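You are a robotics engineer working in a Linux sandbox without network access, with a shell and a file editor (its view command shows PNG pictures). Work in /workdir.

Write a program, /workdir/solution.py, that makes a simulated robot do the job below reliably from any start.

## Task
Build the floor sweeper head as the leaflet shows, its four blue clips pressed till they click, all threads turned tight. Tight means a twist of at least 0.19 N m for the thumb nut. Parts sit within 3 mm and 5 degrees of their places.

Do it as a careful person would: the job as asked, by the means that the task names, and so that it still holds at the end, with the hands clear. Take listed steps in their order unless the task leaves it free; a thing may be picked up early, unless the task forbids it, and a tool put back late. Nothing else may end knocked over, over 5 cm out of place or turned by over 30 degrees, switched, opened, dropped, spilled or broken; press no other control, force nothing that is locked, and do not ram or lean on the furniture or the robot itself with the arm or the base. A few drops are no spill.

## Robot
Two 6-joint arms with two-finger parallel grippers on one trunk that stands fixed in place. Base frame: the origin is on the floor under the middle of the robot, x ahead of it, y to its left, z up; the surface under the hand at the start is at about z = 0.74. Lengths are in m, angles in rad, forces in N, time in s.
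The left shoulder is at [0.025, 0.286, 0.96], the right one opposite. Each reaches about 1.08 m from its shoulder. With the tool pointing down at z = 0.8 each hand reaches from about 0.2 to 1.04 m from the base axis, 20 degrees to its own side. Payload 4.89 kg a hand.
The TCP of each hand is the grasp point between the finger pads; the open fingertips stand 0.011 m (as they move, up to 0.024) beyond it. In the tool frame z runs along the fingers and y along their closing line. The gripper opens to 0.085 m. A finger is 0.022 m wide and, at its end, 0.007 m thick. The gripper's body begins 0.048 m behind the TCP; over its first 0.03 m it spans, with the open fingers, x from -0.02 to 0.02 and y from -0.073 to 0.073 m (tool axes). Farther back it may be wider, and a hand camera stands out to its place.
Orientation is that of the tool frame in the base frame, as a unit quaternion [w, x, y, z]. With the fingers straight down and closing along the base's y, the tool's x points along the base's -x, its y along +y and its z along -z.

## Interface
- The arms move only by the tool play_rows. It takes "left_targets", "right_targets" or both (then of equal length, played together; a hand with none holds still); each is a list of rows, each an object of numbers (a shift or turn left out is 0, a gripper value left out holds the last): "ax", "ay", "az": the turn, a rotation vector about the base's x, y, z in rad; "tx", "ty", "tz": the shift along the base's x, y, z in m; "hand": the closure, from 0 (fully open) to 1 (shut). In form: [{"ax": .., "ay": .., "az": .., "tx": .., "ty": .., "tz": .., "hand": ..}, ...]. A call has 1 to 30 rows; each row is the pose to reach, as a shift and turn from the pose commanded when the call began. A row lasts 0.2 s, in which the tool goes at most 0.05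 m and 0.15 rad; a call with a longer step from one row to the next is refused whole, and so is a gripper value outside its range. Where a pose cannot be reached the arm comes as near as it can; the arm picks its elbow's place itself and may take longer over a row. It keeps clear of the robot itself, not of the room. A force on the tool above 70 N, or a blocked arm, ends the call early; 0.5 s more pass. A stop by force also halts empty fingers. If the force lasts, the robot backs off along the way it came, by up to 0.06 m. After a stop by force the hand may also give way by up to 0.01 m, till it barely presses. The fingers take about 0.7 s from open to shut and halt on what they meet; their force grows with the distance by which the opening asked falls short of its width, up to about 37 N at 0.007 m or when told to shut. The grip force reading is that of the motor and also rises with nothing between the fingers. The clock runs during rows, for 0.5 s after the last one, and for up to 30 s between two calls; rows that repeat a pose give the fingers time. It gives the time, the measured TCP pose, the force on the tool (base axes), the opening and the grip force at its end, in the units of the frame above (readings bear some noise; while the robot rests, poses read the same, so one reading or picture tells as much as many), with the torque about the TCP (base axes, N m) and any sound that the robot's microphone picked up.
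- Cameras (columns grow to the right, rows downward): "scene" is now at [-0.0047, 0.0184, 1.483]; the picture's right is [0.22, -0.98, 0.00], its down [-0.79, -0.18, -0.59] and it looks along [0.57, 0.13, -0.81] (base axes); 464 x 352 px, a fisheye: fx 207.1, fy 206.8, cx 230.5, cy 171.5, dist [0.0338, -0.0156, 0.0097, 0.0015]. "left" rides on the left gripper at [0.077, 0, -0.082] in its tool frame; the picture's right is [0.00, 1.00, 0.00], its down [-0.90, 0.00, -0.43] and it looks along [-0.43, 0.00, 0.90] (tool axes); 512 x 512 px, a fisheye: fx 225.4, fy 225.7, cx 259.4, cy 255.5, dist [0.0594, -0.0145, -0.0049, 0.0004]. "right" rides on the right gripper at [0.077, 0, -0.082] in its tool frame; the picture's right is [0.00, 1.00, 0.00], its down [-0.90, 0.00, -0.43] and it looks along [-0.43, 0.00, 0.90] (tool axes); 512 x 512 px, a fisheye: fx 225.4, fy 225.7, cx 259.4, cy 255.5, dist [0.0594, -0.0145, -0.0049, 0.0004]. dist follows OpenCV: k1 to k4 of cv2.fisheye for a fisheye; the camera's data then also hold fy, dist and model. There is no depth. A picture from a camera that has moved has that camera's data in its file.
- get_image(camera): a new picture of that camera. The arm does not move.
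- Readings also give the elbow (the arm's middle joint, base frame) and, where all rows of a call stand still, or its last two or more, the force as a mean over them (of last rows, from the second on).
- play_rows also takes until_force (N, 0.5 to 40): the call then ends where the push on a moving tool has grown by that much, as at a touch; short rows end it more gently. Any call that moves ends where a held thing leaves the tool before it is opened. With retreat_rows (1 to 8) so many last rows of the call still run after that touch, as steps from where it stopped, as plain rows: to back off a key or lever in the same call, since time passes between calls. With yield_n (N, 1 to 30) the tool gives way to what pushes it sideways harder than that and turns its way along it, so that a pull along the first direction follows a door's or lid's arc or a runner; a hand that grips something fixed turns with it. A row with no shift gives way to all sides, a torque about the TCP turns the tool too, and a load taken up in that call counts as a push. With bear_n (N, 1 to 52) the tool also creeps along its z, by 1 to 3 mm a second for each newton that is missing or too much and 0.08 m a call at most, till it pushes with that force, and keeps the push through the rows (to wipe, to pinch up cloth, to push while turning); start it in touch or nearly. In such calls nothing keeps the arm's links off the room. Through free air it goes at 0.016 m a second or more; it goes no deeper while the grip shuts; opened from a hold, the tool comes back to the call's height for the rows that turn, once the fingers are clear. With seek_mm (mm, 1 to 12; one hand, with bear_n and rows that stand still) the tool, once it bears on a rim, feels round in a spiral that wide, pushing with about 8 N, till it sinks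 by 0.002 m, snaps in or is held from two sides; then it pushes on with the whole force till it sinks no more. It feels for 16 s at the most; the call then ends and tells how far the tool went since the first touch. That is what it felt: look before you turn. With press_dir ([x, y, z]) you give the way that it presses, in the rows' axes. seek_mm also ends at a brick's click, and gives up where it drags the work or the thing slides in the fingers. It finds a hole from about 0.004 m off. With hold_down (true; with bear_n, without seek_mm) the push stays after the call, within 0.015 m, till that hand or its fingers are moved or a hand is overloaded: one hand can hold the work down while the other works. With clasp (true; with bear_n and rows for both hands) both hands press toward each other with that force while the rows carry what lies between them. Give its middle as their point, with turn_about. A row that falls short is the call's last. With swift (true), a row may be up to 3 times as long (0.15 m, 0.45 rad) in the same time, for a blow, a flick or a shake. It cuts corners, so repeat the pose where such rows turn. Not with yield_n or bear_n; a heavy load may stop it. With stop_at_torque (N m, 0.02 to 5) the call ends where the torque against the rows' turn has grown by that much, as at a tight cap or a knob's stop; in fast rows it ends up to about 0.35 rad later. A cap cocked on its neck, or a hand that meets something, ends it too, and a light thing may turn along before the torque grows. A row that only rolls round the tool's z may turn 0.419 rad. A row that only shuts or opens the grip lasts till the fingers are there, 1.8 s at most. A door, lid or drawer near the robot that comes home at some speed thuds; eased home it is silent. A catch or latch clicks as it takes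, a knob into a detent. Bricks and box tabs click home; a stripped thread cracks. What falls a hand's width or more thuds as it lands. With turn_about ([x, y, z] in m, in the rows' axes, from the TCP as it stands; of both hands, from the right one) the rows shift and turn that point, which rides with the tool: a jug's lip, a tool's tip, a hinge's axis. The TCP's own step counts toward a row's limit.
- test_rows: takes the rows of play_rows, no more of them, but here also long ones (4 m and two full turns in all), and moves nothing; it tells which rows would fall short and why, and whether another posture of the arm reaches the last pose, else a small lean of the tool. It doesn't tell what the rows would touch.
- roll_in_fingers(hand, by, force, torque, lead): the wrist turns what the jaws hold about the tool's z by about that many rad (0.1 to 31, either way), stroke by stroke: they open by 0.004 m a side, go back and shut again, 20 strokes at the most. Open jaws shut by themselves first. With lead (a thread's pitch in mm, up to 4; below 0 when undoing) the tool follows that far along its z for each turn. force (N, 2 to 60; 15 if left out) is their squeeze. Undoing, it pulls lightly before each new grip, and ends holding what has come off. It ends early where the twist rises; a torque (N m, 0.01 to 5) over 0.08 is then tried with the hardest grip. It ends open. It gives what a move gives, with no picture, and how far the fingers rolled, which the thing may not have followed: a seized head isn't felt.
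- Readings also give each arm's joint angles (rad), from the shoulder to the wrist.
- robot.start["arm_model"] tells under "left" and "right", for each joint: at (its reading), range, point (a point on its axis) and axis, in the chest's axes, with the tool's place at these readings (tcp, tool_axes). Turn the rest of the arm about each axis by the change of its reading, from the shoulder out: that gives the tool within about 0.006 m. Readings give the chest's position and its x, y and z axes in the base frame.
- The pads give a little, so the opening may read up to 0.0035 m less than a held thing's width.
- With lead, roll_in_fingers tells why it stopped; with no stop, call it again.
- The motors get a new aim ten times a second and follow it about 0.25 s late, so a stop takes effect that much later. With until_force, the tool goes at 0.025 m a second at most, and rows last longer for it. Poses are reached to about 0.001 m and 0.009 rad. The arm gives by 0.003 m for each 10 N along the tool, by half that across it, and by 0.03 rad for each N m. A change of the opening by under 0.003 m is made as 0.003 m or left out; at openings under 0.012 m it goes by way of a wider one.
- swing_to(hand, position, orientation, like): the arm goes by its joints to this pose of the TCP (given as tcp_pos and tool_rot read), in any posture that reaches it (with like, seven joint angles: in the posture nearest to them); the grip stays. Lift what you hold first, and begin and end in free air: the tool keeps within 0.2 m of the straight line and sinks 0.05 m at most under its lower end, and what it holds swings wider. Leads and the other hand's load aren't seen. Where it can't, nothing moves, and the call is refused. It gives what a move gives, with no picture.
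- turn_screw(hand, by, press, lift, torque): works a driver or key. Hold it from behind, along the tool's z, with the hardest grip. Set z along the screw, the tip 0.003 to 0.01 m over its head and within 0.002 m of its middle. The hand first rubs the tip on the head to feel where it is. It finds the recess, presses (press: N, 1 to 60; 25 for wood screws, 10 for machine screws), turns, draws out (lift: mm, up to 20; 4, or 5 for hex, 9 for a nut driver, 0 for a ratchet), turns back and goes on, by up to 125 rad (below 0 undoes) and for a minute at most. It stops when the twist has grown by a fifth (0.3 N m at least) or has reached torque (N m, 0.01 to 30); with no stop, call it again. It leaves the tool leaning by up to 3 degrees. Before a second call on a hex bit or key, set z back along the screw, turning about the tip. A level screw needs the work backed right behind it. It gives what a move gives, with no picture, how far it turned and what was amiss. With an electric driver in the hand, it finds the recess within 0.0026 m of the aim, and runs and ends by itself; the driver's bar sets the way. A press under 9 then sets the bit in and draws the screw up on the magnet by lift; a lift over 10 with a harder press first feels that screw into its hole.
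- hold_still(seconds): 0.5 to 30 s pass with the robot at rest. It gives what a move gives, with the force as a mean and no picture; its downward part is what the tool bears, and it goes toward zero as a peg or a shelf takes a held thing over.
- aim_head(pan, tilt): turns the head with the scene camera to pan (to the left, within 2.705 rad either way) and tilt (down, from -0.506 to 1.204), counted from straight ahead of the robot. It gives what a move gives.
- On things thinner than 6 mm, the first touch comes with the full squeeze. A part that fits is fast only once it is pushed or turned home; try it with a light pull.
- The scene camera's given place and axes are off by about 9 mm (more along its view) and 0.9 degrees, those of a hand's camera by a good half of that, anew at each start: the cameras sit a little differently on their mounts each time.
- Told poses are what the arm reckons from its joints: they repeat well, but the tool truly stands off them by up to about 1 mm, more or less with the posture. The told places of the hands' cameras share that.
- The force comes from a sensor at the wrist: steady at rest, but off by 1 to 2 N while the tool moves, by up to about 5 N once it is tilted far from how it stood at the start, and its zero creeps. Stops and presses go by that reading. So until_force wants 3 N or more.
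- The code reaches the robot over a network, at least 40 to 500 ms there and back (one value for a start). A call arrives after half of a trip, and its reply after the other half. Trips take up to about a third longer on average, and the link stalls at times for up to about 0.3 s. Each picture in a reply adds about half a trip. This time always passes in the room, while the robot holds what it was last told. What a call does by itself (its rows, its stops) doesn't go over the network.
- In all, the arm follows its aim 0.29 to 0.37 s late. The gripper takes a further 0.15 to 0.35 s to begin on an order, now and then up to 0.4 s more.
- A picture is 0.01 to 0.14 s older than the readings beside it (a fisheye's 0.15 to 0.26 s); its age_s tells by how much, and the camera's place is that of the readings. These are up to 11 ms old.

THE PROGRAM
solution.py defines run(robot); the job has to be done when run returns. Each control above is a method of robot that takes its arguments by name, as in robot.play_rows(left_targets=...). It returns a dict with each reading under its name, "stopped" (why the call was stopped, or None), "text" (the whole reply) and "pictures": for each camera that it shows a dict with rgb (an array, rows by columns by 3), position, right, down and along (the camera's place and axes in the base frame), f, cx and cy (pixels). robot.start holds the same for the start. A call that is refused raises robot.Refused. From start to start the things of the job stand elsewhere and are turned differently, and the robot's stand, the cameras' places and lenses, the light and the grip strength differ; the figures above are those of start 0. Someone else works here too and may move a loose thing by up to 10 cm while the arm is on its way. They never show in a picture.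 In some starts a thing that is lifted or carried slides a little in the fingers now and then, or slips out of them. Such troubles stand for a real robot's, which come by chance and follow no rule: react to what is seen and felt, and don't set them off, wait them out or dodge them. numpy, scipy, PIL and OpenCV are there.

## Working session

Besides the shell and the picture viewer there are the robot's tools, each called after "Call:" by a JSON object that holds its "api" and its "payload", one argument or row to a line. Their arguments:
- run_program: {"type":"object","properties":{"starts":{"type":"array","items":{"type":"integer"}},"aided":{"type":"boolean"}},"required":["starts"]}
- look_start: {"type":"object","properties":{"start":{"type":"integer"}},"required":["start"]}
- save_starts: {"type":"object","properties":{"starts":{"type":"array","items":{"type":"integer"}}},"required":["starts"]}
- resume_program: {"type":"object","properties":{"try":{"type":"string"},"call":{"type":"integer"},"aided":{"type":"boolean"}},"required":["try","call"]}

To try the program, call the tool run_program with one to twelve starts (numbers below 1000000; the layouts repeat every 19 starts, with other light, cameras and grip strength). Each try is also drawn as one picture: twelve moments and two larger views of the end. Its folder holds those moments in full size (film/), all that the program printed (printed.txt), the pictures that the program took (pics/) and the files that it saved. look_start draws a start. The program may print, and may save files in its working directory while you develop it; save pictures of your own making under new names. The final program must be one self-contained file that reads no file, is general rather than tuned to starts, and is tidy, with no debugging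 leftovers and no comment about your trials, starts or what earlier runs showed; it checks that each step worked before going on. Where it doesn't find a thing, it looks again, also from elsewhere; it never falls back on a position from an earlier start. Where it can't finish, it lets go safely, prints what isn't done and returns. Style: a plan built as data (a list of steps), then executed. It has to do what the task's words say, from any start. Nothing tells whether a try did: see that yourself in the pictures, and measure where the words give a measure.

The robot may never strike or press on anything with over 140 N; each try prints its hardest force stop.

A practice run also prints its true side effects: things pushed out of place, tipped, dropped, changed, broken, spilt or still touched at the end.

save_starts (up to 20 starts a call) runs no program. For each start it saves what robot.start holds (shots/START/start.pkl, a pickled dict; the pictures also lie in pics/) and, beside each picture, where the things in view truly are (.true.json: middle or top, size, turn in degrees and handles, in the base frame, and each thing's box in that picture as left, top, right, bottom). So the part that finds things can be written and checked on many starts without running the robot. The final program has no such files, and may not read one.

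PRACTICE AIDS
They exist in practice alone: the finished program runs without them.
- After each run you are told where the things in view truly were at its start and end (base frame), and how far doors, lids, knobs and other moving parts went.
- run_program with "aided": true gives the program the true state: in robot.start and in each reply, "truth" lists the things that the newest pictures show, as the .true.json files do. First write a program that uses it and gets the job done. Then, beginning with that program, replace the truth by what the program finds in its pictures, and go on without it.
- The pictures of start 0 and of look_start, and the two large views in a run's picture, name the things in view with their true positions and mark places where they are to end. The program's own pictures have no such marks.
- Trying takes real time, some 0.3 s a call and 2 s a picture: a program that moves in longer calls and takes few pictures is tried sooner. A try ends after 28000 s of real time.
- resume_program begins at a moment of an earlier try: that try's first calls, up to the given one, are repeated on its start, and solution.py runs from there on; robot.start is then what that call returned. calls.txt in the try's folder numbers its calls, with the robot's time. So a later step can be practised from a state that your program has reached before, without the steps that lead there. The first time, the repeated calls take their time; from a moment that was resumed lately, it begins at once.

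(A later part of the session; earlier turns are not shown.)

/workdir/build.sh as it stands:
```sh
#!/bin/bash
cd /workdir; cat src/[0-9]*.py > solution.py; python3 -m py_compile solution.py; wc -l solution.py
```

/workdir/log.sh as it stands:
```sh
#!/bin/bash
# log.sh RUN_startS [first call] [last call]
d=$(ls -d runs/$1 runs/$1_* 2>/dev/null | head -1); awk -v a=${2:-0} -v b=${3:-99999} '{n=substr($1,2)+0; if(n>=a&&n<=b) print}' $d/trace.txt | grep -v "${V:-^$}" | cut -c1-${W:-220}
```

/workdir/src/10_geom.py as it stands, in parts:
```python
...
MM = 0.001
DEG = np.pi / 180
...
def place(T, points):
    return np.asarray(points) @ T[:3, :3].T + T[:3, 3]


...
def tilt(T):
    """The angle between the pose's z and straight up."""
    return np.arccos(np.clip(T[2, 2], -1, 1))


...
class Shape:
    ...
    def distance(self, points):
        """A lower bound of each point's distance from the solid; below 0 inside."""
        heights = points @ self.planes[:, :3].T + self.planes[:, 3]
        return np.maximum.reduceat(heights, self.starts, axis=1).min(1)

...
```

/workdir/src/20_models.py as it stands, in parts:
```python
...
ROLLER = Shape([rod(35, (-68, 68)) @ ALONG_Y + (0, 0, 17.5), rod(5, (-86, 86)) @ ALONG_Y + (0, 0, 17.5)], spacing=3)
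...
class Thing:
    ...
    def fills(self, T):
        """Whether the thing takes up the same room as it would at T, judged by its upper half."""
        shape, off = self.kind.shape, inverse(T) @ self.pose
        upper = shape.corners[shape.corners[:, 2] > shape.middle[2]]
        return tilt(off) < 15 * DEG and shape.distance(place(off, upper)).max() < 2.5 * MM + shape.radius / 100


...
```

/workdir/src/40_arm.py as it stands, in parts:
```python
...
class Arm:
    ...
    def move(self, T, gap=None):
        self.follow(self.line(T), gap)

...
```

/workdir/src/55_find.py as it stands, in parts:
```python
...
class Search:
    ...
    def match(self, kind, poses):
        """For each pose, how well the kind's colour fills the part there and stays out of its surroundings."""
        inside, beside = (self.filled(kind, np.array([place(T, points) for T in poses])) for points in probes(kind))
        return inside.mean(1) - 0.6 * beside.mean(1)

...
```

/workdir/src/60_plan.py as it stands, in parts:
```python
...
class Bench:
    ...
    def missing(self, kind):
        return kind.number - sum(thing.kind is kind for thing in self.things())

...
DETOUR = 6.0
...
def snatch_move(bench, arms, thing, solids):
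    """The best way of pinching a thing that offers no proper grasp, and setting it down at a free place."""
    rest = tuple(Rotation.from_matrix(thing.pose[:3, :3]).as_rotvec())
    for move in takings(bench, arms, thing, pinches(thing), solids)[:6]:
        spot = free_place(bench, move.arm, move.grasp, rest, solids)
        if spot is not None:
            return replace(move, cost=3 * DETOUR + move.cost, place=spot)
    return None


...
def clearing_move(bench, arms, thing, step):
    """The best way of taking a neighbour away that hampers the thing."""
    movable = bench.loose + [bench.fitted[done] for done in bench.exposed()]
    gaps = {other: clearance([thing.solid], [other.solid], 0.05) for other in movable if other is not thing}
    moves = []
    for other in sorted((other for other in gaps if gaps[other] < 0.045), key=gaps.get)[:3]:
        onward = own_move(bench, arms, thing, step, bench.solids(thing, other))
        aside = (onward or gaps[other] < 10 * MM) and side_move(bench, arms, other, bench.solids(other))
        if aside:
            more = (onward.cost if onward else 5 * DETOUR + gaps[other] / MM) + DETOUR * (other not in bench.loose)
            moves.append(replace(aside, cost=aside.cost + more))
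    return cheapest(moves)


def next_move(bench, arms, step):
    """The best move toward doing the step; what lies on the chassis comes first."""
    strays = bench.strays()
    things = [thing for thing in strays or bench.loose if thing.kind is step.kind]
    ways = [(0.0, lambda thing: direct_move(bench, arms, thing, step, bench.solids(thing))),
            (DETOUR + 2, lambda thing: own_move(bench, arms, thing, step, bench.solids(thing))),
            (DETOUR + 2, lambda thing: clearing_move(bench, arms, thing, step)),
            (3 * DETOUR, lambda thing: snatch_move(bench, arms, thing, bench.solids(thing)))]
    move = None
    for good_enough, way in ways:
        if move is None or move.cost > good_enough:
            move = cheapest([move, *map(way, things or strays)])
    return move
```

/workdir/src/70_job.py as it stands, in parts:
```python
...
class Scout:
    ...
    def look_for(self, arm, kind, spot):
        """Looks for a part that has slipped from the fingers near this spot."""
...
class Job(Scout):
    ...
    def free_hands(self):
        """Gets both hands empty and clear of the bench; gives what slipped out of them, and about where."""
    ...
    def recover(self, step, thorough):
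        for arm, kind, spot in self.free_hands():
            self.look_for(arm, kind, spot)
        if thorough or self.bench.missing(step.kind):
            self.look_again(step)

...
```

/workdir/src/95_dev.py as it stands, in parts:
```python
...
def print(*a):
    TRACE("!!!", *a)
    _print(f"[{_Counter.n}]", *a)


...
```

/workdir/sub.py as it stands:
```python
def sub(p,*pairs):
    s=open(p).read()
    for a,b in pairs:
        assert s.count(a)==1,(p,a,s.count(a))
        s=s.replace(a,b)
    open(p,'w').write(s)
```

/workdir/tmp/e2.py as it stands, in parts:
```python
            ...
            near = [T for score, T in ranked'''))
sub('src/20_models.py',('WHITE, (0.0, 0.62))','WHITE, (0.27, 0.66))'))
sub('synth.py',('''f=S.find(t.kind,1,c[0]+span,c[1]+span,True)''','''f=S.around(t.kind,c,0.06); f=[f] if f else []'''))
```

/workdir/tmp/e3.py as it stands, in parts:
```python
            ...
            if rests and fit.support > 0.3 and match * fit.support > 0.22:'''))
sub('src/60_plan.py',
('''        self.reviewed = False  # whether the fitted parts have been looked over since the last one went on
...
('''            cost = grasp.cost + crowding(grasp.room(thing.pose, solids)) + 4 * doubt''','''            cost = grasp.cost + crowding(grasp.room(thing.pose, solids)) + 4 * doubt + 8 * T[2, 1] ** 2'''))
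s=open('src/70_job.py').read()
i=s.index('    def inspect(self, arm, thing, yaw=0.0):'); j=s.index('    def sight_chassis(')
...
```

Call:
{"api": "run_program", "payload": {
  "starts": [54,55,58,59,62,63],
  "aided": true
}}

```text
start 54: the program ran to its end; ended at 1525 s after 677 calls; force stops 0; side effects: none; picture: runs/015_start54/film.png
truly, at the start (base frame, m): bearing block middle [0.631, 0.316, 0.763], turned -155.0 degrees; bearing block middle [0.593, 0.258, 0.763], turned 10.0 degrees; bearing block middle [0.584, 0.478, 0.763], turned 67.0 degrees; bearing block middle [0.586, 0.439, 0.763], turned -22.0 degrees; brush roller middle [0.556, -0.191, 0.77], turned -90.0 degrees; roller comb middle [0.812, -0.283, 0.762], turned -11.0 degrees; dust box middle [0.774, 0.125, 0.764], turned -78.0 degrees; brush roller middle [0.626, -0.191, 0.77], turned -90.0 degrees; roller comb middle [0.704, -0.156, 0.765], turned 63.0 degrees; dust box middle [0.788, -0.016, 0.764], turned 77.0 degrees; sweeper hood middle [0.765, 0.377, 0.779], turned -91.0 degrees; pole bracket middle [0.736, 0.219, 0.774], turned 0.0 degrees; bearing clip middle [0.525, -0.331, 0.758], turned -120.0 degrees; bearing clip middle [0.72, -0.318, 0.758], turned -94.0 degrees; bearing clip middle [0.78, -0.233, 0.758], turned 166.0 degrees; bearing clip middle [0.868, -0.242, 0.748], turned 167.0 degrees
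truly, at the end (base frame, m): bearing block middle [0.604, 0.124, 0.767], turned 90.0 degrees; bearing block middle [0.604, -0.035, 0.767], turned -90.0 degrees; bearing block middle [0.657, -0.035, 0.767], turned 90.0 degrees; bearing block middle [0.657, 0.125, 0.767], turned -90.0 degrees; brush roller middle [0.657, 0.044, 0.769], turned -90.0 degrees; roller comb middle [0.684, 0.044, 0.769], turned -90.0 degrees; dust box middle [0.774, 0.125, 0.764], turned -78.0 degrees; brush roller middle [0.605, 0.045, 0.769], turned 90.0 degrees; roller comb middle [0.578, 0.045, 0.769], turned 90.0 degrees; dust box middle [0.788, -0.016, 0.764], turned 77.0 degrees; sweeper hood middle [0.765, 0.377, 0.779], turned -91.0 degrees; pole bracket middle [0.736, 0.219, 0.774], turned 0.0 degrees; bearing clip middle [0.604, -0.035, 0.782], turned -90.0 degrees; bearing clip middle [0.604, 0.124, 0.782], turned -90.0 degrees; bearing clip middle [0.657, -0.035, 0.782], turned -90.0 degrees; bearing clip middle [0.657, 0.125, 0.782], turned -90.0 degrees
[134] brush roller at x 27.25, y 0 mm on the chassis: dropped on purpose.
[150] brush roller at x 27.25, y 0 mm on the chassis: dropped on purpose.
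[220] brush roller at x -27.25, y 0 mm on the chassis: dropped on purpose.
[239] brush roller at x -27.25, y 0 mm on the chassis: dropped on purpose.
[361] bearing clip at x -27.25, y 80 mm on the chassis: dropped on purpose.
[403] bearing clip at x -27.25, y -80 mm on the chassis: dropped on purpose.
[442] roller comb at x 53.3, y 0 mm on the chassis: dropped on purpose.
[456] roller comb at x 53.3, y 0 mm on the chassis: dropped on purpose.
[540] roller comb at x -53.3, y 0 mm on the chassis: the right hand fell short of its aim (stopped in row 5 (right hand): the held thing left the tool; the commanded pose is now the measured one).
[571] roller comb at x -53.3, y 0 mm on the chassis: dropped on purpose.
[633] roller comb at x -53.3, y 0 mm on the chassis: dropped on purpose.

start 55: the program ran to its end; ended at 1712 s after 778 calls; force stops 0; side effects: none; picture: runs/015_start55/film.png
truly, at the start (base frame, m): bearing block middle [0.571, 0.274, 0.763], turned -89.0 degrees; bearing block middle [0.467, 0.267, 0.763], turned -104.0 degrees; bearing block middle [0.506, 0.348, 0.763], turned -80.0 degrees; bearing block middle [0.473, 0.4, 0.763], turned -19.0 degrees; brush roller middle [0.506, -0.141, 0.77], turned -90.0 degrees; roller comb middle [0.641, -0.141, 0.765], turned -90.0 degrees; dust box middle [0.746, 0.134, 0.764], turned -90.0 degrees; brush roller middle [0.576, -0.141, 0.77], turned -90.0 degrees; roller comb middle [0.686, -0.141, 0.765], turned -90.0 degrees; dust box middle [0.731, 0.013, 0.764], turned 109.0 degrees; sweeper hood middle [0.729, 0.481, 0.777], turned 103.0 degrees; pole bracket middle [0.686, 0.269, 0.774], turned 0.0 degrees; bearing clip middle [0.471, -0.303, 0.758], turned 52.0 degrees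; bearing clip middle [0.674, -0.331, 0.758], turned 132.0 degrees; bearing clip middle [0.626, -0.244, 0.758], turned 46.0 degrees; bearing clip middle [0.769, -0.259, 0.758], turned 139.0 degrees
truly, at the end (base frame, m): bearing block middle [0.608, 0.015, 0.767], turned -90.0 degrees; bearing block middle [0.554, 0.015, 0.767], turned -90.0 degrees; brush roller middle [0.554, 0.095, 0.769], turned -90.0 degrees; roller comb middle [0.634, 0.095, 0.769], turned 90.0 degrees; dust box middle [0.746, 0.134, 0.764], turned -90.0 degrees; brush roller middle [0.609, 0.094, 0.769], turned -90.0 degrees; roller comb middle [0.528, 0.095, 0.769], turned -90.0 degrees; dust box middle [0.731, 0.013, 0.764], turned 109.0 degrees; sweeper hood middle [0.73, 0.481, 0.777], turned 103.0 degrees; pole bracket middle [0.686, 0.269, 0.774], turned 0.0 degrees; bearing clip middle [0.555, 0.175, 0.782], turned -90.0 degrees; bearing clip middle [0.608, 0.175, 0.782], turned -90.0 degrees; bearing clip middle [0.554, 0.015, 0.782], turned -90.0 degrees; bearing clip middle [0.608, 0.015, 0.782], turned -90.0 degrees; thumb nut middle [0.596, -0.316, 0.757], turned -53.0 degrees; thumb nut middle [0.794, -0.195, 0.757], turned -19.0 degrees
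[56] bearing block at x 27.25, y 80 mm on the chassis: the fingers did not close on the bearing block as they should.
[89] bearing block at x 27.25, y -80 mm on the chassis: the left hand fell short of its aim (stopped in row 4 (left hand): the held thing left the tool; the commanded pose is now the measured one).
[165] brush roller at x 27.25, y 0 mm on the chassis: dropped on purpose.
[197] brush roller at x 27.25, y 0 mm on the chassis: dropped on purpose.
[271] brush roller at x -27.25, y 0 mm on the chassis: dropped on purpose.
[289] brush roller at x -27.25, y 0 mm on the chassis: dropped on purpose.
[386] bearing clip at x 27.25, y -80 mm on the chassis: dropped on purpose.
[404] bearing clip at x 27.25, y -80 mm on the chassis: dropped on purpose.
[480] bearing clip at x -27.25, y 80 mm on the chassis: dropped on purpose.
[595] roller comb at x 53.3, y 0 mm on the chassis: dropped on purpose.
[611] roller comb at x 53.3, y 0 mm on the chassis: dropped on purpose.
[697] roller comb at x -53.3, y 0 mm on the chassis: dropped on purpose.
[716] roller comb at x -53.3, y 0 mm on the chassis: dropped on purpose.

start 58: the program ran to its end; ended at 1572 s after 649 calls; force stops 0; side effects: none; picture: runs/015_start58/film.png
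truly, at the start (base frame, m): bearing block middle [0.477, 0.276, 0.763], turned -177.0 degrees; bearing block middle [0.467, 0.551, 0.763], turned -111.0 degrees; bearing block middle [0.568, 0.329, 0.763], turned -13.0 degrees; bearing block middle [0.478, 0.334, 0.763], turned 123.0 degrees; brush roller middle [0.506, -0.091, 0.77], turned -90.0 degrees; roller comb middle [0.67, -0.321, 0.76], turned 131.0 degrees; dust box middle [0.746, 0.184, 0.764], turned -90.0 degrees; brush roller middle [0.576, -0.091, 0.77], turned -90.0 degrees; roller comb middle [0.459, -0.236, 0.753], turned 36.0 degrees; dust box middle [0.746, 0.029, 0.764], turned -90.0 degrees; sweeper hood middle [0.682, 0.553, 0.779], turned 126.0 degrees; pole bracket middle [0.686, 0.319, 0.774], turned 0.0 degrees; bearing clip middle [0.636, -0.072, 0.758], turned 124.0 degrees; bearing clip middle [0.792, -0.13, 0.758], turned -137.0 degrees; bearing clip middle [0.747, -0.274, 0.758], turned 94.0 degrees; bearing clip middle [0.569, -0.212, 0.758], turned 160.0 degrees
truly, at the end (base frame, m): bearing block middle [0.555, 0.064, 0.767], turned 90.0 degrees; bearing block middle [0.608, 0.064, 0.767], turned 90.0 degrees; brush roller middle [0.608, 0.143, 0.769], turned -90.0 degrees; roller comb middle [0.528, 0.144, 0.769], turned -90.0 degrees; dust box middle [0.746, 0.184, 0.764], turned -90.0 degrees; brush roller middle [0.554, 0.145, 0.769], turned -90.0 degrees; roller comb middle [0.635, 0.144, 0.769], turned -90.0 degrees; dust box middle [0.746, 0.029, 0.764], turned -90.0 degrees; sweeper hood middle [0.682, 0.553, 0.779], turned 126.0 degrees; pole bracket middle [0.686, 0.319, 0.774], turned 0.0 degrees; bearing clip middle [0.554, 0.224, 0.782], turned -90.0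 degrees; bearing clip middle [0.608, 0.224, 0.782], turned -90.0 degrees; bearing clip middle [0.608, 0.064, 0.782], turned -90.0 degrees; bearing clip middle [0.555, 0.064, 0.782], turned -90.0 degrees; thumb nut middle [0.742, -0.109, 0.757], turned -141.0 degrees; motor boot middle [0.445, -0.59, 0.76], turned -90.0 degrees
[135] brush roller at x 27.25, y 0 mm on the chassis: dropped on purpose.
[154] brush roller at x 27.25, y 0 mm on the chassis: dropped on purpose.
[227] brush roller at x -27.25, y 0 mm on the chassis: dropped on purpose.
[246] brush roller at x -27.25, y 0 mm on the chassis: dropped on purpose.
[318] bearing clip at x 27.25, y 80 mm on the chassis: dropped on purpose.
[384] bearing clip at x -27.25, y 80 mm on the chassis: dropped on purpose.
[473] roller comb at x 53.3, y 0 mm on the chassis: dropped on purpose.
[549] roller comb at x -53.3, y 0 mm on the chassis: dropped on purpose.
[577] roller comb at x -53.3, y 0 mm on the chassis: dropped on purpose.

start 59: the program ran to its end; ended at 1818 s after 812 calls; force stops 0; side effects: none; picture: runs/015_start59/film.png
truly, at the start (base frame, m): bearing block middle [0.58, 0.179, 0.763], turned 92.0 degrees; bearing block middle [0.638, 0.278, 0.763], turned 79.0 degrees; bearing block middle [0.488, 0.442, 0.763], turned 170.0 degrees; bearing block middle [0.492, 0.195, 0.763], turned -10.0 degrees; brush roller middle [0.506, -0.191, 0.77], turned -90.0 degrees; roller comb middle [0.607, -0.378, 0.765], turned -163.0 degrees; dust box middle [0.739, 0.114, 0.764], turned -104.0 degrees; brush roller middle [0.576, -0.191, 0.77], turned -90.0 degrees; roller comb middle [0.686, -0.191, 0.765], turned -90.0 degrees; dust box middle [0.746, -0.071, 0.764], turned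 -90.0 degrees; sweeper hood middle [0.68, 0.423, 0.779], turned -73.0 degrees; pole bracket middle [0.599, 0.237, 0.774], turned -5.0 degrees; bearing clip middle [0.491, -0.35, 0.758], turned -73.0 degrees; bearing clip middle [0.484, -0.415, 0.748], turned -167.0 degrees; bearing clip middle [0.746, -0.173, 0.758], turned 96.0 degrees; bearing clip middle [0.703, -0.345, 0.758], turned 96.0 degrees
truly, at the end (base frame, m): bearing block middle [0.553, -0.035, 0.767], turned -91.0 degrees; bearing block middle [0.607, -0.035, 0.767], turned -90.0 degrees; brush roller middle [0.607, 0.046, 0.769], turned -90.0 degrees; roller comb middle [0.633, 0.044, 0.769], turned -90.0 degrees; dust box middle [0.739, 0.114, 0.764], turned -104.0 degrees; brush roller middle [0.553, 0.044, 0.769], turned -90.0 degrees; roller comb middle [0.527, 0.045, 0.769], turned 90.0 degrees; dust box middle [0.748, -0.071, 0.764], turned -91.0 degrees; sweeper hood middle [0.68, 0.423, 0.779], turned -73.0 degrees; pole bracket middle [0.599, 0.237, 0.774], turned -5.0 degrees; bearing clip middle [0.553, -0.035, 0.782], turned 90.0 degrees; bearing clip middle [0.553, 0.124, 0.782], turned -90.0 degrees; bearing clip middle [0.607, 0.125, 0.782], turned 90.0 degrees; bearing clip middle [0.607, -0.035, 0.782], turned -90.0 degrees; thumb nut middle [0.616, -0.192, 0.757], turned -11.0 degrees; motor boot middle [0.445, -0.69, 0.76], turned -90.0 degrees
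[140] brush roller at x 27.25, y 0 mm on the chassis: dropped on purpose.
[174] brush roller at x 27.25, y 0 mm on the chassis: dropped on purpose.
[248] brush roller at x -27.25, y 0 mm on the chassis: dropped on purpose.
[267] brush roller at x -27.25, y 0 mm on the chassis: dropped on purpose.
[340] bearing clip at x 27.25, y 80 mm on the chassis: dropped on purpose.
[383] bearing clip at x 27.25, y -80 mm on the chassis: dropped on purpose.
[428] bearing clip at x -27.25, y 80 mm on the chassis: dropped on purpose.
[519] bearing clip at x -27.25, y -80 mm on the chassis: dropped on purpose.
[571] roller comb at x 53.3, y 0 mm on the chassis: dropped on purpose.
[586] roller comb at x 53.3, y 0 mm on the chassis: the fingers did not close on the roller comb as they should.
[642] roller comb at x 53.3, y 0 mm on the chassis: dropped on purpose.
[693] roller comb at x -53.3, y 0 mm on the chassis: dropped on purpose.
[737] roller comb at x -53.3, y 0 mm on the chassis: dropped on purpose.

start 62: the program ran to its end; ended at 1514 s after 689 calls; force stops 0; side effects: none; picture: runs/015_start62/film.png
truly, at the start (base frame, m): bearing block middle [0.636, 0.509, 0.763], turned 103.0 degrees; bearing block middle [0.797, 0.341, 0.763], turned 33.0 degrees; bearing block middle [0.594, 0.579, 0.763], turned -42.0 degrees; bearing block middle [0.611, 0.393, 0.763], turned 54.0 degrees; brush roller middle [0.556, -0.041, 0.77], turned -90.0 degrees; roller comb middle [0.691, -0.041, 0.765], turned -90.0 degrees; dust box middle [0.644, 0.336, 0.764], turned 0.0 degrees; brush roller middle [0.626, -0.041, 0.77], turned -90.0 degrees; roller comb middle [0.736, -0.041, 0.765], turned -90.0 degrees; dust box middle [0.796, 0.079, 0.764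], turned -90.0 degrees; sweeper hood middle [0.788, 0.541, 0.779], turned -10.0 degrees; pole bracket middle [0.736, 0.369, 0.774], turned 0.0 degrees; bearing clip middle [0.592, -0.265, 0.748], turned 154.0 degrees; bearing clip middle [0.808, -0.005, 0.758], turned -140.0 degrees; bearing clip middle [0.798, -0.196, 0.758], turned -91.0 degrees; bearing clip middle [0.722, -0.13, 0.758], turned 83.0 degrees
truly, at the end (base frame, m): bearing block middle [0.659, 0.114, 0.767], turned 90.0 degrees; bearing block middle [0.604, 0.114, 0.767], turned -90.0 degrees; brush roller middle [0.659, 0.193, 0.769], turned -90.0 degrees; roller comb middle [0.684, 0.194, 0.769], turned 90.0 degrees; dust box middle [0.644, 0.336, 0.764], turned 0.0 degrees; brush roller middle [0.603, 0.193, 0.769], turned -90.0 degrees; roller comb middle [0.578, 0.194, 0.769], turned -90.0 degrees; dust box middle [0.831, 0.077, 0.764], turned -121.0 degrees; sweeper hood middle [0.788, 0.541, 0.779], turned -10.0 degrees; pole bracket middle [0.736, 0.369, 0.774], turned 0.0 degrees; bearing clip middle [0.604, 0.273, 0.782], turned 90.0 degrees; bearing clip middle [0.604, 0.114, 0.782], turned -90.0 degrees; bearing clip middle [0.659, 0.114, 0.782], turned 91.0 degrees; bearing clip middle [0.658, 0.273, 0.782], turned 90.0 degrees; thumb nut middle [0.817, -0.082, 0.757], turned -94.0 degrees; motor boot middle [0.495, -0.54, 0.76], turned -90.0 degrees
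[138] brush roller at x 27.25, y 0 mm on the chassis: dropped on purpose.
[157] brush roller at x 27.25, y 0 mm on the chassis: dropped on purpose.
[242] brush roller at x -27.25, y 0 mm on the chassis: dropped on purpose.
[258] brush roller at x -27.25, y 0 mm on the chassis: dropped on purpose.
[330] bearing clip at x 27.25, y 80 mm on the chassis: dropped on purpose.
[372] bearing clip at x 27.25, y -80 mm on the chassis: the fingers did not close on the bearing clip as they should.
[487] bearing clip at x -27.25, y -80 mm on the chassis: dropped on purpose.
[526] roller comb at x 53.3, y 0 mm on the chassis: dropped on purpose.
[579] roller comb at x -53.3, y 0 mm on the chassis: dropped on purpose.
[597] roller comb at x -53.3, y 0 mm on the chassis: dropped on purpose.

start 63: the program ran to its end; ended at 1028 s after 507 calls; force stops 0; side effects: none; picture: runs/015_start63/film.png
truly, at the start (base frame, m): bearing block middle [0.607, 0.148, 0.763], turned 139.0 degrees; bearing block middle [0.547, 0.163, 0.763], turned -2.0 degrees; bearing block middle [0.556, 0.427, 0.763], turned 3.0 degrees; bearing block middle [0.599, 0.362, 0.763], turned 109.0 degrees; brush roller middle [0.556, -0.241, 0.77], turned -90.0 degrees; roller comb middle [0.816, -0.366, 0.763], turned -137.0 degrees; dust box middle [0.768, 0.06, 0.764], turned 77.0 degrees; brush roller middle [0.626, -0.241, 0.77], turned -90.0 degrees; roller comb middle [0.736, -0.241, 0.765], turned -90.0 degrees; dust box middle [0.796, -0.121, 0.764], turned -90.0 degrees; sweeper hood middle [0.769, 0.382, 0.778], turned 140.0 degrees; pole bracket middle [0.736, 0.169, 0.774], turned 0.0 degrees; bearing clip middle [0.639, -0.392, 0.758], turned -141.0 degrees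; bearing clip middle [0.865, -0.276, 0.748], turned -149.0 degrees; bearing clip middle [0.577, -0.421, 0.758], turned 102.0 degrees; bearing clip middle [0.588, -0.357, 0.758], turned -158.0 degrees
truly, at the end (base frame, m): bearing block middle [0.604, -0.084, 0.767], turned 90.0 degrees; bearing block middle [0.604, 0.075, 0.767], turned -90.0 degrees; bearing block middle [0.658, 0.075, 0.767], turned -90.0 degrees; bearing block middle [0.658, -0.085, 0.767], turned 90.0 degrees; brush roller middle [0.604, -0.006, 0.769], turned -90.0 degrees; roller comb middle [0.578, -0.005, 0.769], turned -90.0 degrees; dust box middle [0.768, 0.06, 0.764], turned 77.0 degrees; brush roller middle [0.658, -0.006, 0.769], turned 90.0 degrees; roller comb middle [0.684, -0.005, 0.769], turned -90.0 degrees; dust box middle [0.796, -0.121, 0.764], turned -90.0 degrees; sweeper hood middle [0.769, 0.382, 0.778], turned 140.0 degrees; pole bracket middle [0.736, 0.169, 0.774], turned 0.0 degrees; bearing clip middle [0.658, 0.075, 0.782], turned -90.0 degrees; bearing clip middle [0.604, -0.084, 0.782], turned 90.0 degrees; bearing clip middle [0.658, -0.085, 0.782], turned -90.0 degrees; bearing clip middle [0.604, 0.075, 0.782], turned -91.0 degrees
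[141] brush roller at x 27.25, y 0 mm on the chassis: dropped on purpose.
[180] brush roller at x -27.25, y 0 mm on the chassis: dropped on purpose.
[200] brush roller at x -27.25, y 0 mm on the chassis: dropped on purpose.
[273] bearing clip at x 27.25, y 80 mm on the chassis: dropped on purpose.
[363] bearing clip at x -27.25, y -80 mm on the chassis: dropped on purpose.
[414] roller comb at x 53.3, y 0 mm on the chassis: dropped on purpose.
[465] roller comb at x -53.3, y 0 mm on the chassis: dropped on purpose.
```

```bash
cd /workdir; for s in 54 55 58 59 62 63; do echo "== $s"; grep -h "look for\|SNATCH\|aside\|handover\|leaflet\|seems\|TRUTH\|^\[[0-9]*\] end" runs/015_start$s/trace.txt | grep -v "handover -\|handover [0-9]" | sed -e 's/brush //; s/roller comb/comb/; s/bearing //; s/, \[(.*//' | cut -c1-135; done
```

```text
== 54
[48] leaflet 233.7 -126.9 -9.5 0.0 -0.0 0.8 0.44
[141] look for roller at 620.2 -60.1 750.0 found ('500.6 -37.2 768.8', 10, (0.69, 0.68
[155] look for roller at 504.6 -36.6 750.0 found ('503.9 -90.0 764.8', 6, (0.69, 0.75
[189] leaflet 235.1 -17.4 -9.7 -0.0 -0.0 0.5 0.63
[227] look for roller at 625.1 -141.5 750.0 found ('624.2 -191.5 770.3', 1, (0.89, 0.76
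[246] look for roller at 609.1 -25.1 750.0 found ('576.3 -91.1 769.9', 3, (0.74, 0.59
[280] leaflet 239.2 -19.1 -10.5 -0.0 0.0 0.2 0.47
[357]       TRUTH off 1.3 -0.1 -2.0 tilt 0 mine 0
[367] look for clip at 601.2 -156.7 750.0 found ('605.7 -198.6 758.6', 0, (1.05, 0.69
[410] look for clip at 606.3 -186.2 750.0 found ('608.7 -196.8 758.9', 0, (1.01, 0.74
[448] look for comb at 784.3 -180.2 750.0 found ('788.3 -171.7 755.4', 90, (0.88, 0.67
[448]       TRUTH off 1.7 -0.3 -1.4 tilt 90 mine 90
[462] look for comb at 701.8 -104.8 750.0 found ('710.7 -160.7 761.0', 85, (0.83, 0.57
[496] leaflet 232.5 -18.6 -9.1 0.0 -0.0 0.5 0.53
[500]       TRUTH off 1.7 -0.5 -2.6 tilt 90 mine 89
[500] move right comb cost 9.3 grasp 0.03 0.5 1 at 792.2 -186.0 756.4 -79.4 61.3 81.4   handover
[536] move right comb cost 8.8 grasp 0.03 0.6000000000000001 4 at 695.5 -155.1 760.8 19.8 88.6 -10.3   handover
[547] look for comb at 695.5 -155.1 750.0 found ('705.4 -146.9 760.1', 84, (0.9, 0.6
[555]       TRUTH off 0.8 -0.3 -0.9 tilt 81 mine 86
[555] move right comb cost 9.5 grasp 0.03 0.6000000000000001 6 at 691.8 -140.2 759.8 22.3 83.2 -17.5   handover
[561]       TRUTH off 0.5 0.4 -0.1 tilt 41 mine 46
[564]       TRUTH off 0.6 0.4 -0.9 tilt 41 mine 45
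[577] look for comb at 589.7 -29.4 750.0 found None
[610] leaflet 235.0 -17.8 -9.7 -0.0 -0.0 0.5 0.51
[618] move right comb cost 9.5 grasp 0.03 0.5 1 at 339.6 -45.7 745.0 14.3 90.2 -14.4   handover
[623]       TRUTH off 2.4 1.8 -2.5 tilt 45 mine 46
[626]       TRUTH off 2.5 2.0 -2.6 tilt 45 mine 46
[639] look for comb at 447.4 6.7 750.0 found ('459.8 134.8 749.5', 93, (0.81, 0.62
[639]       TRUTH off 0.2 -0.8 -0.5 tilt 87 mine 93
[647]       TRUTH off 0.7 -0.4 -0.2 tilt 87 mine 92
[647] move left comb cost 12.0 grasp 0.03 2.6 6 at 451.3 147.2 749.6 49.0 80.9 -41.3   handover
[652]       TRUTH off -0.1 0.5 0.0 tilt 40 mine 45
[655]       TRUTH off 0.5 -1.0 -1.2 tilt 40 mine 45
[663]       TRUTH off 2.1 -0.5 -1.2 tilt 4 mine 0
[665]       TRUTH off 1.9 0.9 -0.7 tilt 4 mine 0
[677] end, cpu 393 peak MB 862
== 55
[48] leaflet 240.1 -16.6 -9.8 0.0 -0.0 3.8 0.53
[94] look for block at 594.5 323.4 750.0 found ('594.7 323.1 763.2', 0, (1.18, 0.53
[172] look for roller at 538.7 -90.1 750.0 found ('541.7 -121.7 766.4', 1, (0.84, 0.53
[180] move right roller cost 5.4 grasp 0.005 0.7000000000000001 1 at 541.9 -120.2 748.8 0.0 -1.3 -179.8 aside  
[204] look for roller at 597.0 -52.7 750.0 found ('584.5 -120.8 780.2', 13, (0.82, 0.63
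[238] leaflet 242.6 -17.9 -9.3 0.0 -0.0 3.8 0.53
[266]       TRUTH off -1.5 -0.4 1.7 tilt 101 mine 0
[277] look for roller at 529.5 220.2 750.0 found ('568.3 257.5 766.2', 1, (0.86, 0.68
[295] look for roller at 568.5 247.0 750.0 found ('588.4 246.6 766.3', 1, (0.91, 0.67
[295]       TRUTH off -1.4 0.4 1.7 tilt 40 mine 1
[328] leaflet 239.6 -16.9 -9.4 0.0 -0.0 3.7 0.5
[337]       TRUTH off -1.3 0.1 1.8 tilt 40 mine 0
[392] look for clip at 484.3 -288.9 750.0 found ('460.2 -317.6 755.6', 102, (1.13, 0.47
[410] look for clip at 732.0 -175.3 750.0 found ('721.9 -167.0 758.2', 0, (1.07, 0.62
[444] leaflet 239.8 -16.5 -9.4 0.0 -0.0 3.8 0.53
[486] look for clip at 634.1 -140.4 750.0 found ('599.3 -204.9 757.8', 90, (1.07, 0.6
[494] move right clip cost 9.8 grasp 0.016 0.2 0 at 602.6 -211.7 758.3 26.9 -112.3 -112.3 aside  
[506] move right clip cost 10.6 grasp 0.016 0.2 31 at 462.8 -310.1 758.1 57.0 124.8 -108.3 aside  
[519] move right clip cost 11.8 grasp 0.029 4.0 50 at 498.0 -288.7 758.8 87.7 24.1 24.1 aside  
[555] move right clip cost 12.6 grasp 0.029 4.0 50 at 562.2 -152.7 758.8 0.0 -127.3 -127.3 aside  
[602] look for comb at 636.4 25.4 750.0 found ('651.9 36.0 774.0', 5, (1.06, 0.56
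[617] look for comb at 652.1 35.5 750.0 found ('651.6 26.0 766.3', 79, (0.92, 0.56
[651] leaflet 242.7 -17.8 -9.4 0.0 -0.0 3.8 0.5
[655] move right comb cost 9.8 grasp 0.03 0.5 11 at 666.3 25.8 764.2 -109.5 -5.9 132.8   handover
[704] look for comb at 681.5 -130.6 750.0 found ('686.5 -140.7 764.3', 2, (1.06, 0.6
[723] look for comb at 566.8 37.1 750.0 found ('590.5 29.6 780.5', 15, (0.98, 0.59
[757] leaflet 239.5 -16.6 -9.1 0.0 -0.0 3.8 0.48
[767]       TRUTH off 0.2 -0.2 -3.4 tilt 3 mine 0
[769]       TRUTH off -0.3 -0.2 -3.4 tilt 3 mine 0
[778] end, cpu 545 peak MB 758
== 58
[48] leaflet 239.1 13.1 -9.5 0.0 -0.0 2.2 0.46
[142] look for roller at 538.9 -38.7 750.0 found ('506.1 -91.1 769.4', 1, (0.91, 0.71
[161] look for roller at 581.4 79.7 750.0 found ('511.8 37.7 773.7', 7, (0.79, 0.44
[161]       TRUTH off -4.8 8.3 1.3 tilt 53 mine 7
[195] leaflet 241.9 11.6 -9.2 0.0 -0.0 2.4 0.59
[234] look for roller at 577.8 -50.3 750.0 found ('575.6 -89.1 769.2', 1, (0.88, 0.71
[253] look for roller at 577.7 -39.8 750.0 found ('575.8 -88.1 769.3', 1, (0.86, 0.68
[287] leaflet 238.7 13.7 -8.4 -0.0 -0.0 2.1 0.48
[323] look for clip at 632.8 4.2 750.0 found ('665.4 -4.6 757.6', 90, (1.14, 0.61
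[389] look for clip at 631.7 -15.2 750.0 found ('632.8 9.2 757.9', 0, (1.07, 0.58
[421] move right clip cost 11.3 grasp 0.016 0.2 0 at 658.6 -7.9 757.5 53.5 89.5 89.5 aside  
[433] move right clip cost 13.2 grasp 0.029 6.0 50 at 556.2 -102.1 757.9 30.0 110.1 110.1 aside  
[479] look for comb at 689.9 -230.7 750.0 found ('711.0 -214.9 763.4', 134, (0.94, 0.5
[483] move right comb cost 8.4 grasp 0.03 0.6000000000000001 5 at 467.5 -248.1 755.3 -98.5 44.1 88.7   handover
[521] move right comb cost 16.6 grasp 0.021878951501603298 0.6 0 at 708.5 -225.0 774.7 -88.9 109.4 37.0 aside SNATCH 
[527]       TRUTH off -0.9 0.6 3.5 tilt 179 mine 135
[534] move right comb cost 9.5 grasp 0.008 0.4 1 at 560.2 -94.8 780.3 145.0 -104.9 0.8   handover
[556] look for comb at 528.8 54.4 750.0 found ('519.3 97.5 767.2', 93, (0.95, 0.61
[561] move right comb cost 8.7 grasp 0.03 0.6000000000000001 1 at 534.9 97.8 767.5 -127.3 2.8 125.1   handover
[583] look for comb at 534.9 97.8 750.0 found ('500.8 150.8 767.5', 97, (0.94, 0.6
[583]       TRUTH off 0.2 0.2 -0.5 tilt 90 mine 97
[616] leaflet 238.5 13.2 -7.7 -0.0 -0.0 2.2 0.48
[620] move right comb cost 9.7 grasp 0.03 0.6000000000000001 2 at 515.1 156.2 767.9 14.4 -91.1 14.5   handover
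[649] end, cpu 367 peak MB 679
== 59
[48] leaflet 247.7 12.2 -10.0 -0.0 -0.0 1.2 0.54
[121]       TRUTH off 0.2 -0.2 3.8 tilt 0 mine 0
[123]       TRUTH off -0.4 -0.7 -2.3 tilt 1 mine 0
[147] look for roller at 556.2 -101.2 750.0 found ('533.0 -169.3 766.6', 1, (0.86, 0.67
[155] move right roller cost 5.3 grasp 0.005 0.7000000000000001 0 at 533.1 -167.9 749.4 0.0 0.0 179.7 aside  
[181] look for roller at 716.0 205.0 750.0 found ('703.0 216.5 766.1', 0, (0.98, 0.7
[214] leaflet 250.1 10.0 -9.6 0.0 0.0 1.3 0.65
[255] look for roller at 577.5 -179.4 750.0 found ('538.7 -176.9 766.6', 1, (1.0, 0.68
[274] look for roller at 543.1 -156.4 750.0 found ('540.0 -176.7 766.3', 1, (1.0, 0.67
[308] leaflet 247.7 12.2 -9.5 0.0 -0.0 1.1 0.53
[323]       TRUTH off -0.2 -2.2 -0.3 tilt 167 mine 0
[346] look for clip at 604.1 -19.0 750.0 found ('703.7 -65.0 758.1', 172, (0.82, 0.54
[346]       TRUTH off -0.7 0.0 -0.1 tilt 180 mine 172
[390] look for clip at 635.1 -115.3 750.0 found ('651.6 -78.1 758.2', 0, (1.11, 0.66
[434] look for clip at 576.7 -60.2 750.0 found ('616.1 -103.0 764.8', 90, (1.01, 0.59
[442] move right clip cost 11.3 grasp 0.016 4.1 40 at 623.4 -100.5 765.0 117.6 18.6 -117.6 aside  
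[478] move right clip cost 17.5 grasp 0.015999999999171267 0.923076923076923 0 at 702.9 -64.4 766.1 -169.9 59.6 -0.0 aside SNATCH 
[491] move right clip cost 17.5 grasp 0.016 6.1 40 at 531.3 -195.4 766.5 176.7 34.6 0.0 aside  
[503] move right clip cost 11.3 grasp 0.016 4.1 40 at 538.2 -195.6 765.3 125.8 3.1 -125.8 aside  
[508]       TRUTH off -0.7 -0.4 2.8 tilt 0 mine 0
[526] look for clip at 540.3 -143.8 750.0 found ('514.4 -147.1 758.4', 90, (1.19, 0.6
[530] move right clip cost 12.9 grasp 0.029 4.0 50 at 511.6 -139.2 758.6 89.1 15.3 15.3 aside  
[578] look for comb at 628.8 -23.4 750.0 found ('661.0 -72.4 761.3', 100, (0.84, 0.56
[582]       TRUTH off -0.1 -0.2 -0.9 tilt 104 mine 110
[582] move right comb cost 10.6 grasp 0.03 0.6000000000000001 20 at 672.8 -80.7 767.9 -127.6 40.1 90.1   handover
[622] leaflet 247.7 12.2 -9.5 -0.0 -0.0 1.2 0.53
[626] move right comb cost 8.6 grasp 0.03 0.6000000000000001 4 at 679.0 -84.5 761.4 -108.1 37.1 109.9   handover
[648] look for comb at 651.7 -26.5 750.0 found ('658.5 62.5 775.1', 89, (0.92, 0.66
[652] move left comb cost 8.7 grasp 0.03 0.5 3 at 663.6 76.5 774.2 75.5 72.4 -98.6   handover
[701] look for comb at 681.0 -180.3 750.0 found ('676.7 -190.1 762.3', 125, (0.94, 0.53
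[709] move right comb cost 18.8 grasp 0.024228520585307424 2.689596263835573 0 at 689.1 -189.5 770.6 0.7 -124.7 1.4 aside SNATCH 
[715]       TRUTH off -0.7 2.2 3.7 tilt 179 mine 125
[722] move right comb cost 8.8 grasp 0.008 0.1 0 at 680.6 -342.3 780.9 128.5 -126.1 0.0   handover
[743] look for comb at 600.5 -55.1 750.0 found ('714.2 -34.6 753.2', 90, (0.87, 0.66
[776] leaflet 249.6 10.3 -9.5 0.0 -0.0 1.3 0.59
[784] move right comb cost 9.7 grasp 0.03 0.5 1 at 728.0 -35.4 755.6 -124.9 7.5 125.0   handover
[812] end, cpu 484 peak MB 638
== 62
[48] leaflet 241.1 -36.5 -9.9 0.0 0.0 3.6 0.55
[145] look for roller at 567.0 -26.2 750.0 found ('553.4 -40.7 772.5', 3, (0.97, 0.75
[153]       TRUTH off -1.2 -1.5 1.4 tilt 11 mine 0
[164] look for roller at 649.9 47.8 750.0 found ('661.6 -9.6 766.5', 1, (0.9, 0.67
[199] leaflet 243.6 -34.2 -9.5 0.0 -0.0 3.5 0.7
[226] move right roller cost 4.7 grasp 0.005 0.7000000000000001 0 at 661.6 -8.3 749.5 -0.0 0.0 -4.3 aside  
[249] look for roller at 624.7 92.4 750.0 found ('684.2 52.7 768.1', 1, (0.73, 0.71
[249]       TRUTH off -2.2 -0.7 1.9 tilt 157 mine 1
[264] look for roller at 638.2 134.2 750.0 found None
[298] leaflet 239.8 -35.2 -8.5 0.1 -0.0 3.6 0.45
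[313]       TRUTH off -0.1 -1.9 -1.4 tilt 115 mine 0
[335] look for clip at 808.9 -1.5 750.0 found ('784.9 -5.0 758.5', 180, (1.05, 0.49
[408] move right clip cost 7.3 grasp 0.016 0.1 20 at 592.9 -264.3 739.9 -0.0 -0.0 63.7 aside  
[446] move right clip cost 17.2 grasp 0.02900002943588978 0.9230817398697626 0 at 785.2 -4.3 766.5 29.8 177.5 0.0 aside SNATCH 
[459] move right clip cost 17.7 grasp 0.029 4.0 50 at 611.4 -45.3 767.0 115.1 138.4 0.0 aside  
[471] move right clip cost 13.4 grasp 0.029 6.0 50 at 608.4 -52.3 758.4 30.2 110.0 110.0 aside  
[494] look for clip at 611.2 -45.3 750.0 found ('611.6 -45.5 758.2', 0, (1.06, 0.62
[534] look for comb at 686.6 124.1 750.0 found ('709.4 99.6 761.5', 87, (0.92, 0.63
[539] move left comb cost 9.2 grasp 0.03 0.5 3 at 724.1 96.0 762.9 -116.7 5.4 117.0   handover
[587] look for comb at 617.4 136.8 750.0 found ('628.9 103.4 780.9', 32, (0.86, 0.6
[604] look for comb at 611.4 132.8 750.0 found ('625.4 165.7 791.9', 160, (1.05, 0.53
[639] leaflet 240.8 -36.7 -10.0 -0.0 0.0 3.6 0.54
[643]       TRUTH off -0.6 -1.7 -2.7 tilt 160 mine 161
[643] move right comb cost 17.4 grasp 0.0020740088281225753 1.1754147984239667 0 at 626.2 171.7 806.9 -14.6 -175.9 30.2 aside SNATCH 
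[649]       TRUTH off -1.5 -0.4 -2.7 tilt 160 mine 161
[660] move right comb cost 9.3 grasp 0.008 0.4 1 at 602.9 -48.1 781.0 147.2 -101.9 0.5   handover
[689] end, cpu 395 peak MB 569
== 63
[48] leaflet 247.5 11.1 -9.7 0.0 -0.0 2.0 0.44
[99]       TRUTH off 0.1 -1.1 -2.9 tilt 1 mine 0
[101]       TRUTH off 0.5 -0.4 -2.5 tilt 0 mine 0
[120]       TRUTH off 0.0 -0.1 -2.6 tilt 1 mine 0
[122]       TRUTH off 0.4 0.1 -2.6 tilt 1 mine 0
[148] look for roller at 630.3 -69.8 750.0 found ('584.4 -190.7 766.7', 0, (0.71, 0.7
[148]       TRUTH off -0.4 1.7 1.3 tilt 180 mine 0
[187] look for roller at 585.3 -185.7 750.0 found ('586.3 -190.1 767.2', 1, (0.93, 0.73
[207] look for roller at 597.0 -111.3 750.0 found ('597.6 -161.6 774.0', 7, (0.93, 0.7
[241] leaflet 250.1 12.6 -9.7 0.0 -0.0 2.0 0.6
[278] look for clip at 631.4 -272.6 750.0 found ('646.1 -262.9 757.9', 0, (1.07, 0.66
[369] look for clip at 659.6 -126.3 750.0 found ('648.7 -159.0 765.5', 90, (0.92, 0.55
[373] move right clip cost 12.4 grasp 0.016 4.1 40 at 643.0 -164.1 765.7 -31.9 85.9 31.9 aside  
[421] look for comb at 750.5 -146.7 750.0 found ('761.8 -172.9 754.1', 91, (0.86, 0.56
[449] move right comb cost 12.7 grasp 0.03 2.5 10 at 746.9 -175.2 754.7 -8.4 92.9 6.5   handover
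[471] look for comb at 583.6 -47.1 750.0 found ('447.8 -24.9 745.7', 87, (0.8, 0.6
[479] move left comb cost 11.3 grasp 0.03 0.6000000000000001 2 at 433.2 -29.4 745.2 -13.0 91.6 12.7   handover
[507] end, cpu 217 peak MB 566
```

```bash
cd /workdir && cat runs/01[345]_start*/trace.txt | grep "\] measure" | python3 -c "
import sys,re,collections,numpy as np
A=collections.defaultdict(list)
for l in sys.stdin:
    m=re.match(r'\[\d+\] measure ([a-z ]+?) (-?\d.*)',l); v=list(map(float,m.group(2).split()))
    if v[6]>0.3: A[m.group(1)].append(v)
for k,v in A.items():
    v=np.array(v); print(k,len(v),'xy',np.percentile(np.hypot(v[:,0],v[:,1]),[50,90,98,100]).round(1),'z',np.percentile(abs(v[:,2]),[50,90,98,100]).round(1),'support',np.percentile(v[:,6],[2,10,50]).round(2))
"; grep -h "does not sit\|does not go\|did not click\|met something" runs/01[345]_start*/trace.txt | cut -c1-150
```

```text
bearing block 226 xy [0.5 1.  1.4 1.9] z [0.4 0.8 1.1 1.3] support [0.55 0.59 0.68]
brush roller 180 xy [0.9 1.6 2.1 2.2] z [0.2 0.7 1.1 1.6] support [0.32 0.35 0.44]
bearing clip 79 xy [0.6 0.9 1.  1.2] z [0.6 1.1 1.3 1.6] support [0.51 0.56 0.61]
roller comb 128 xy [0.8 1.8 2.7 3.3] z [0.3 1.  1.4 4.9] support [0.43 0.53 0.64]
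dust box 91 xy [0.7 1.6 1.7 1.9] z [0.5 1.1 1.4 1.7] support [0.5  0.63 0.73]
hood 17 xy [0.9 1.3 2.  2.2] z [0.3 1.  1.7 2. ] support [0.51 0.56 0.66]
pole bracket 23 xy [0.7 1.4 1.9 2.3] z [0.2 0.7 0.8 0.8] support [0.57 0.61 0.68]
thumb nut 16 xy [1.  1.5 2.2 2.5] z [0.1 0.4 0.5 0.5] support [0.64 0.68 0.72]
[402] !!! thumb nut at x 0, y -55 mm on the chassis: the thumb nut does not sit in its place.
[388] !!! dust box at x 78.85, y 0 mm on the chassis: the fingers met something on the way to a dust box.
```

```bash
cd /workdir && grep -l "does not sit" runs/01[345]_start*/trace.txt; W=170 ./log.sh $(basename $(dirname $(grep -l "does not sit" runs/01[345]_start*/trace.txt))) 385 420 | head -40
python3 - <<'EOF'
from sub import sub
sub('src/20_models.py',
('''        """Whether the thing takes up the same room as it would at T, judged by its upper half."""''',
'''        """Whether the thing takes up the same room as it would at T, judged by its upper half. A roller has play
        along its axle, so it has to be centred too."""'''),
('''        return tilt(off) < 15 * DEG and shape.distance(place(off, upper)).max() < 2.5 * MM + shape.radius / 100
''','''        near = shape.distance(place(off, upper)).max() < 2.5 * MM + shape.radius / 100
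        return near and tilt(off) < 15 * DEG and (shape is not ROLLER or abs(off[1, 3]) < 2.3 * MM)
'''))
sub('src/60_plan.py',
('cost=3 * DETOUR + move.cost, place=spot','cost=5 * DETOUR + move.cost, place=spot'),
('(3 * DETOUR, lambda thing: snatch_move','(5 * DETOUR, lambda thing: snatch_move'),
('else 5 * DETOUR + gaps[other] / MM)','else 6 * DETOUR + gaps[other] / MM)'))
sub('src/70_job.py',
('''        for arm, kind, spot in self.free_hands():
            self.look_for(arm, kind, spot)
        if thorough or self.bench.missing(step.kind):''','''        lost = self.free_hands()
        for arm, kind, spot in lost:
            self.look_for(arm, kind, spot)
        if thorough and not lost or any(map(self.bench.missing, {step.kind, *self.bench.dropped})):'''))
EOF
./build.sh
```

```text
runs/013_start41/trace.txt
[388]    tight -0.0 0.1 -0.3 -0.0 0.0 -0.0 0.52 77  loose 0.1 0.1 -0.4 -0.0 0.5 -0.0 0.52 77
[388] sight -0.0 0.1 -0.3 -0.0 0.0 -0.0 0.52 77
[388]    chassis -1.0 0.3 -0.0 0.0 -0.0 -0.0 0.5 30
[390]    tight -0.0 0.0 -0.5 -0.0 0.0 -0.0 0.48 77  loose 0.0 0.0 -0.5 -0.0 0.2 -0.0 0.48 77
[390] sight -0.0 0.0 -0.5 -0.0 0.0 -0.0 0.48 77
[390]    chassis 0.3 1.4 0.0 -0.0 -0.0 -0.1 0.0 0
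[392]    height -0.2 -0.2 12.3 0.0 -0.1 -0.1 [-0.8, -0.2, 0.5]
[393]    height -0.3 -0.4 11.8 -0.1 -0.1 -0.1 [-3.4, -2.1, 12.2]
[394]    reply: None {'the right tool went since the first touch': [-0.0004, -0.0017, -0.0007]}
[394]    height -1.4 -2.8 6.2 -0.5 -0.1 -0.7 [-1.1, 8.6, 6.6]
[398] measure thumb nut -0.9 -2.3 -0.3 1.3 -0.6 -0.0 0.75 102
[398]    colour 0.9 seen 1.0
[402] inspect thumb nut moved -1.3 -2.6 0.7 tilt 0 (0.67, 0.74, [(110, 0.74, 2), (77, 0.5, -2)])
[402] !!! thumb nut at x 0, y -55 mm on the chassis: the thumb nut does not sit in its place.
[402] == step 17 thumb nut move 4, t 784.2, cpu 164
[402] move right thumb nut cost -2.0 grasp 0.0256 0.1 0 at 580.0 -61.1 826.7 -0.0 -0.0 89.9  
[407] !!! thumb nut at x 0, y -55 mm on the chassis: the thumb nut does not come loose.
2098 solution.py
```

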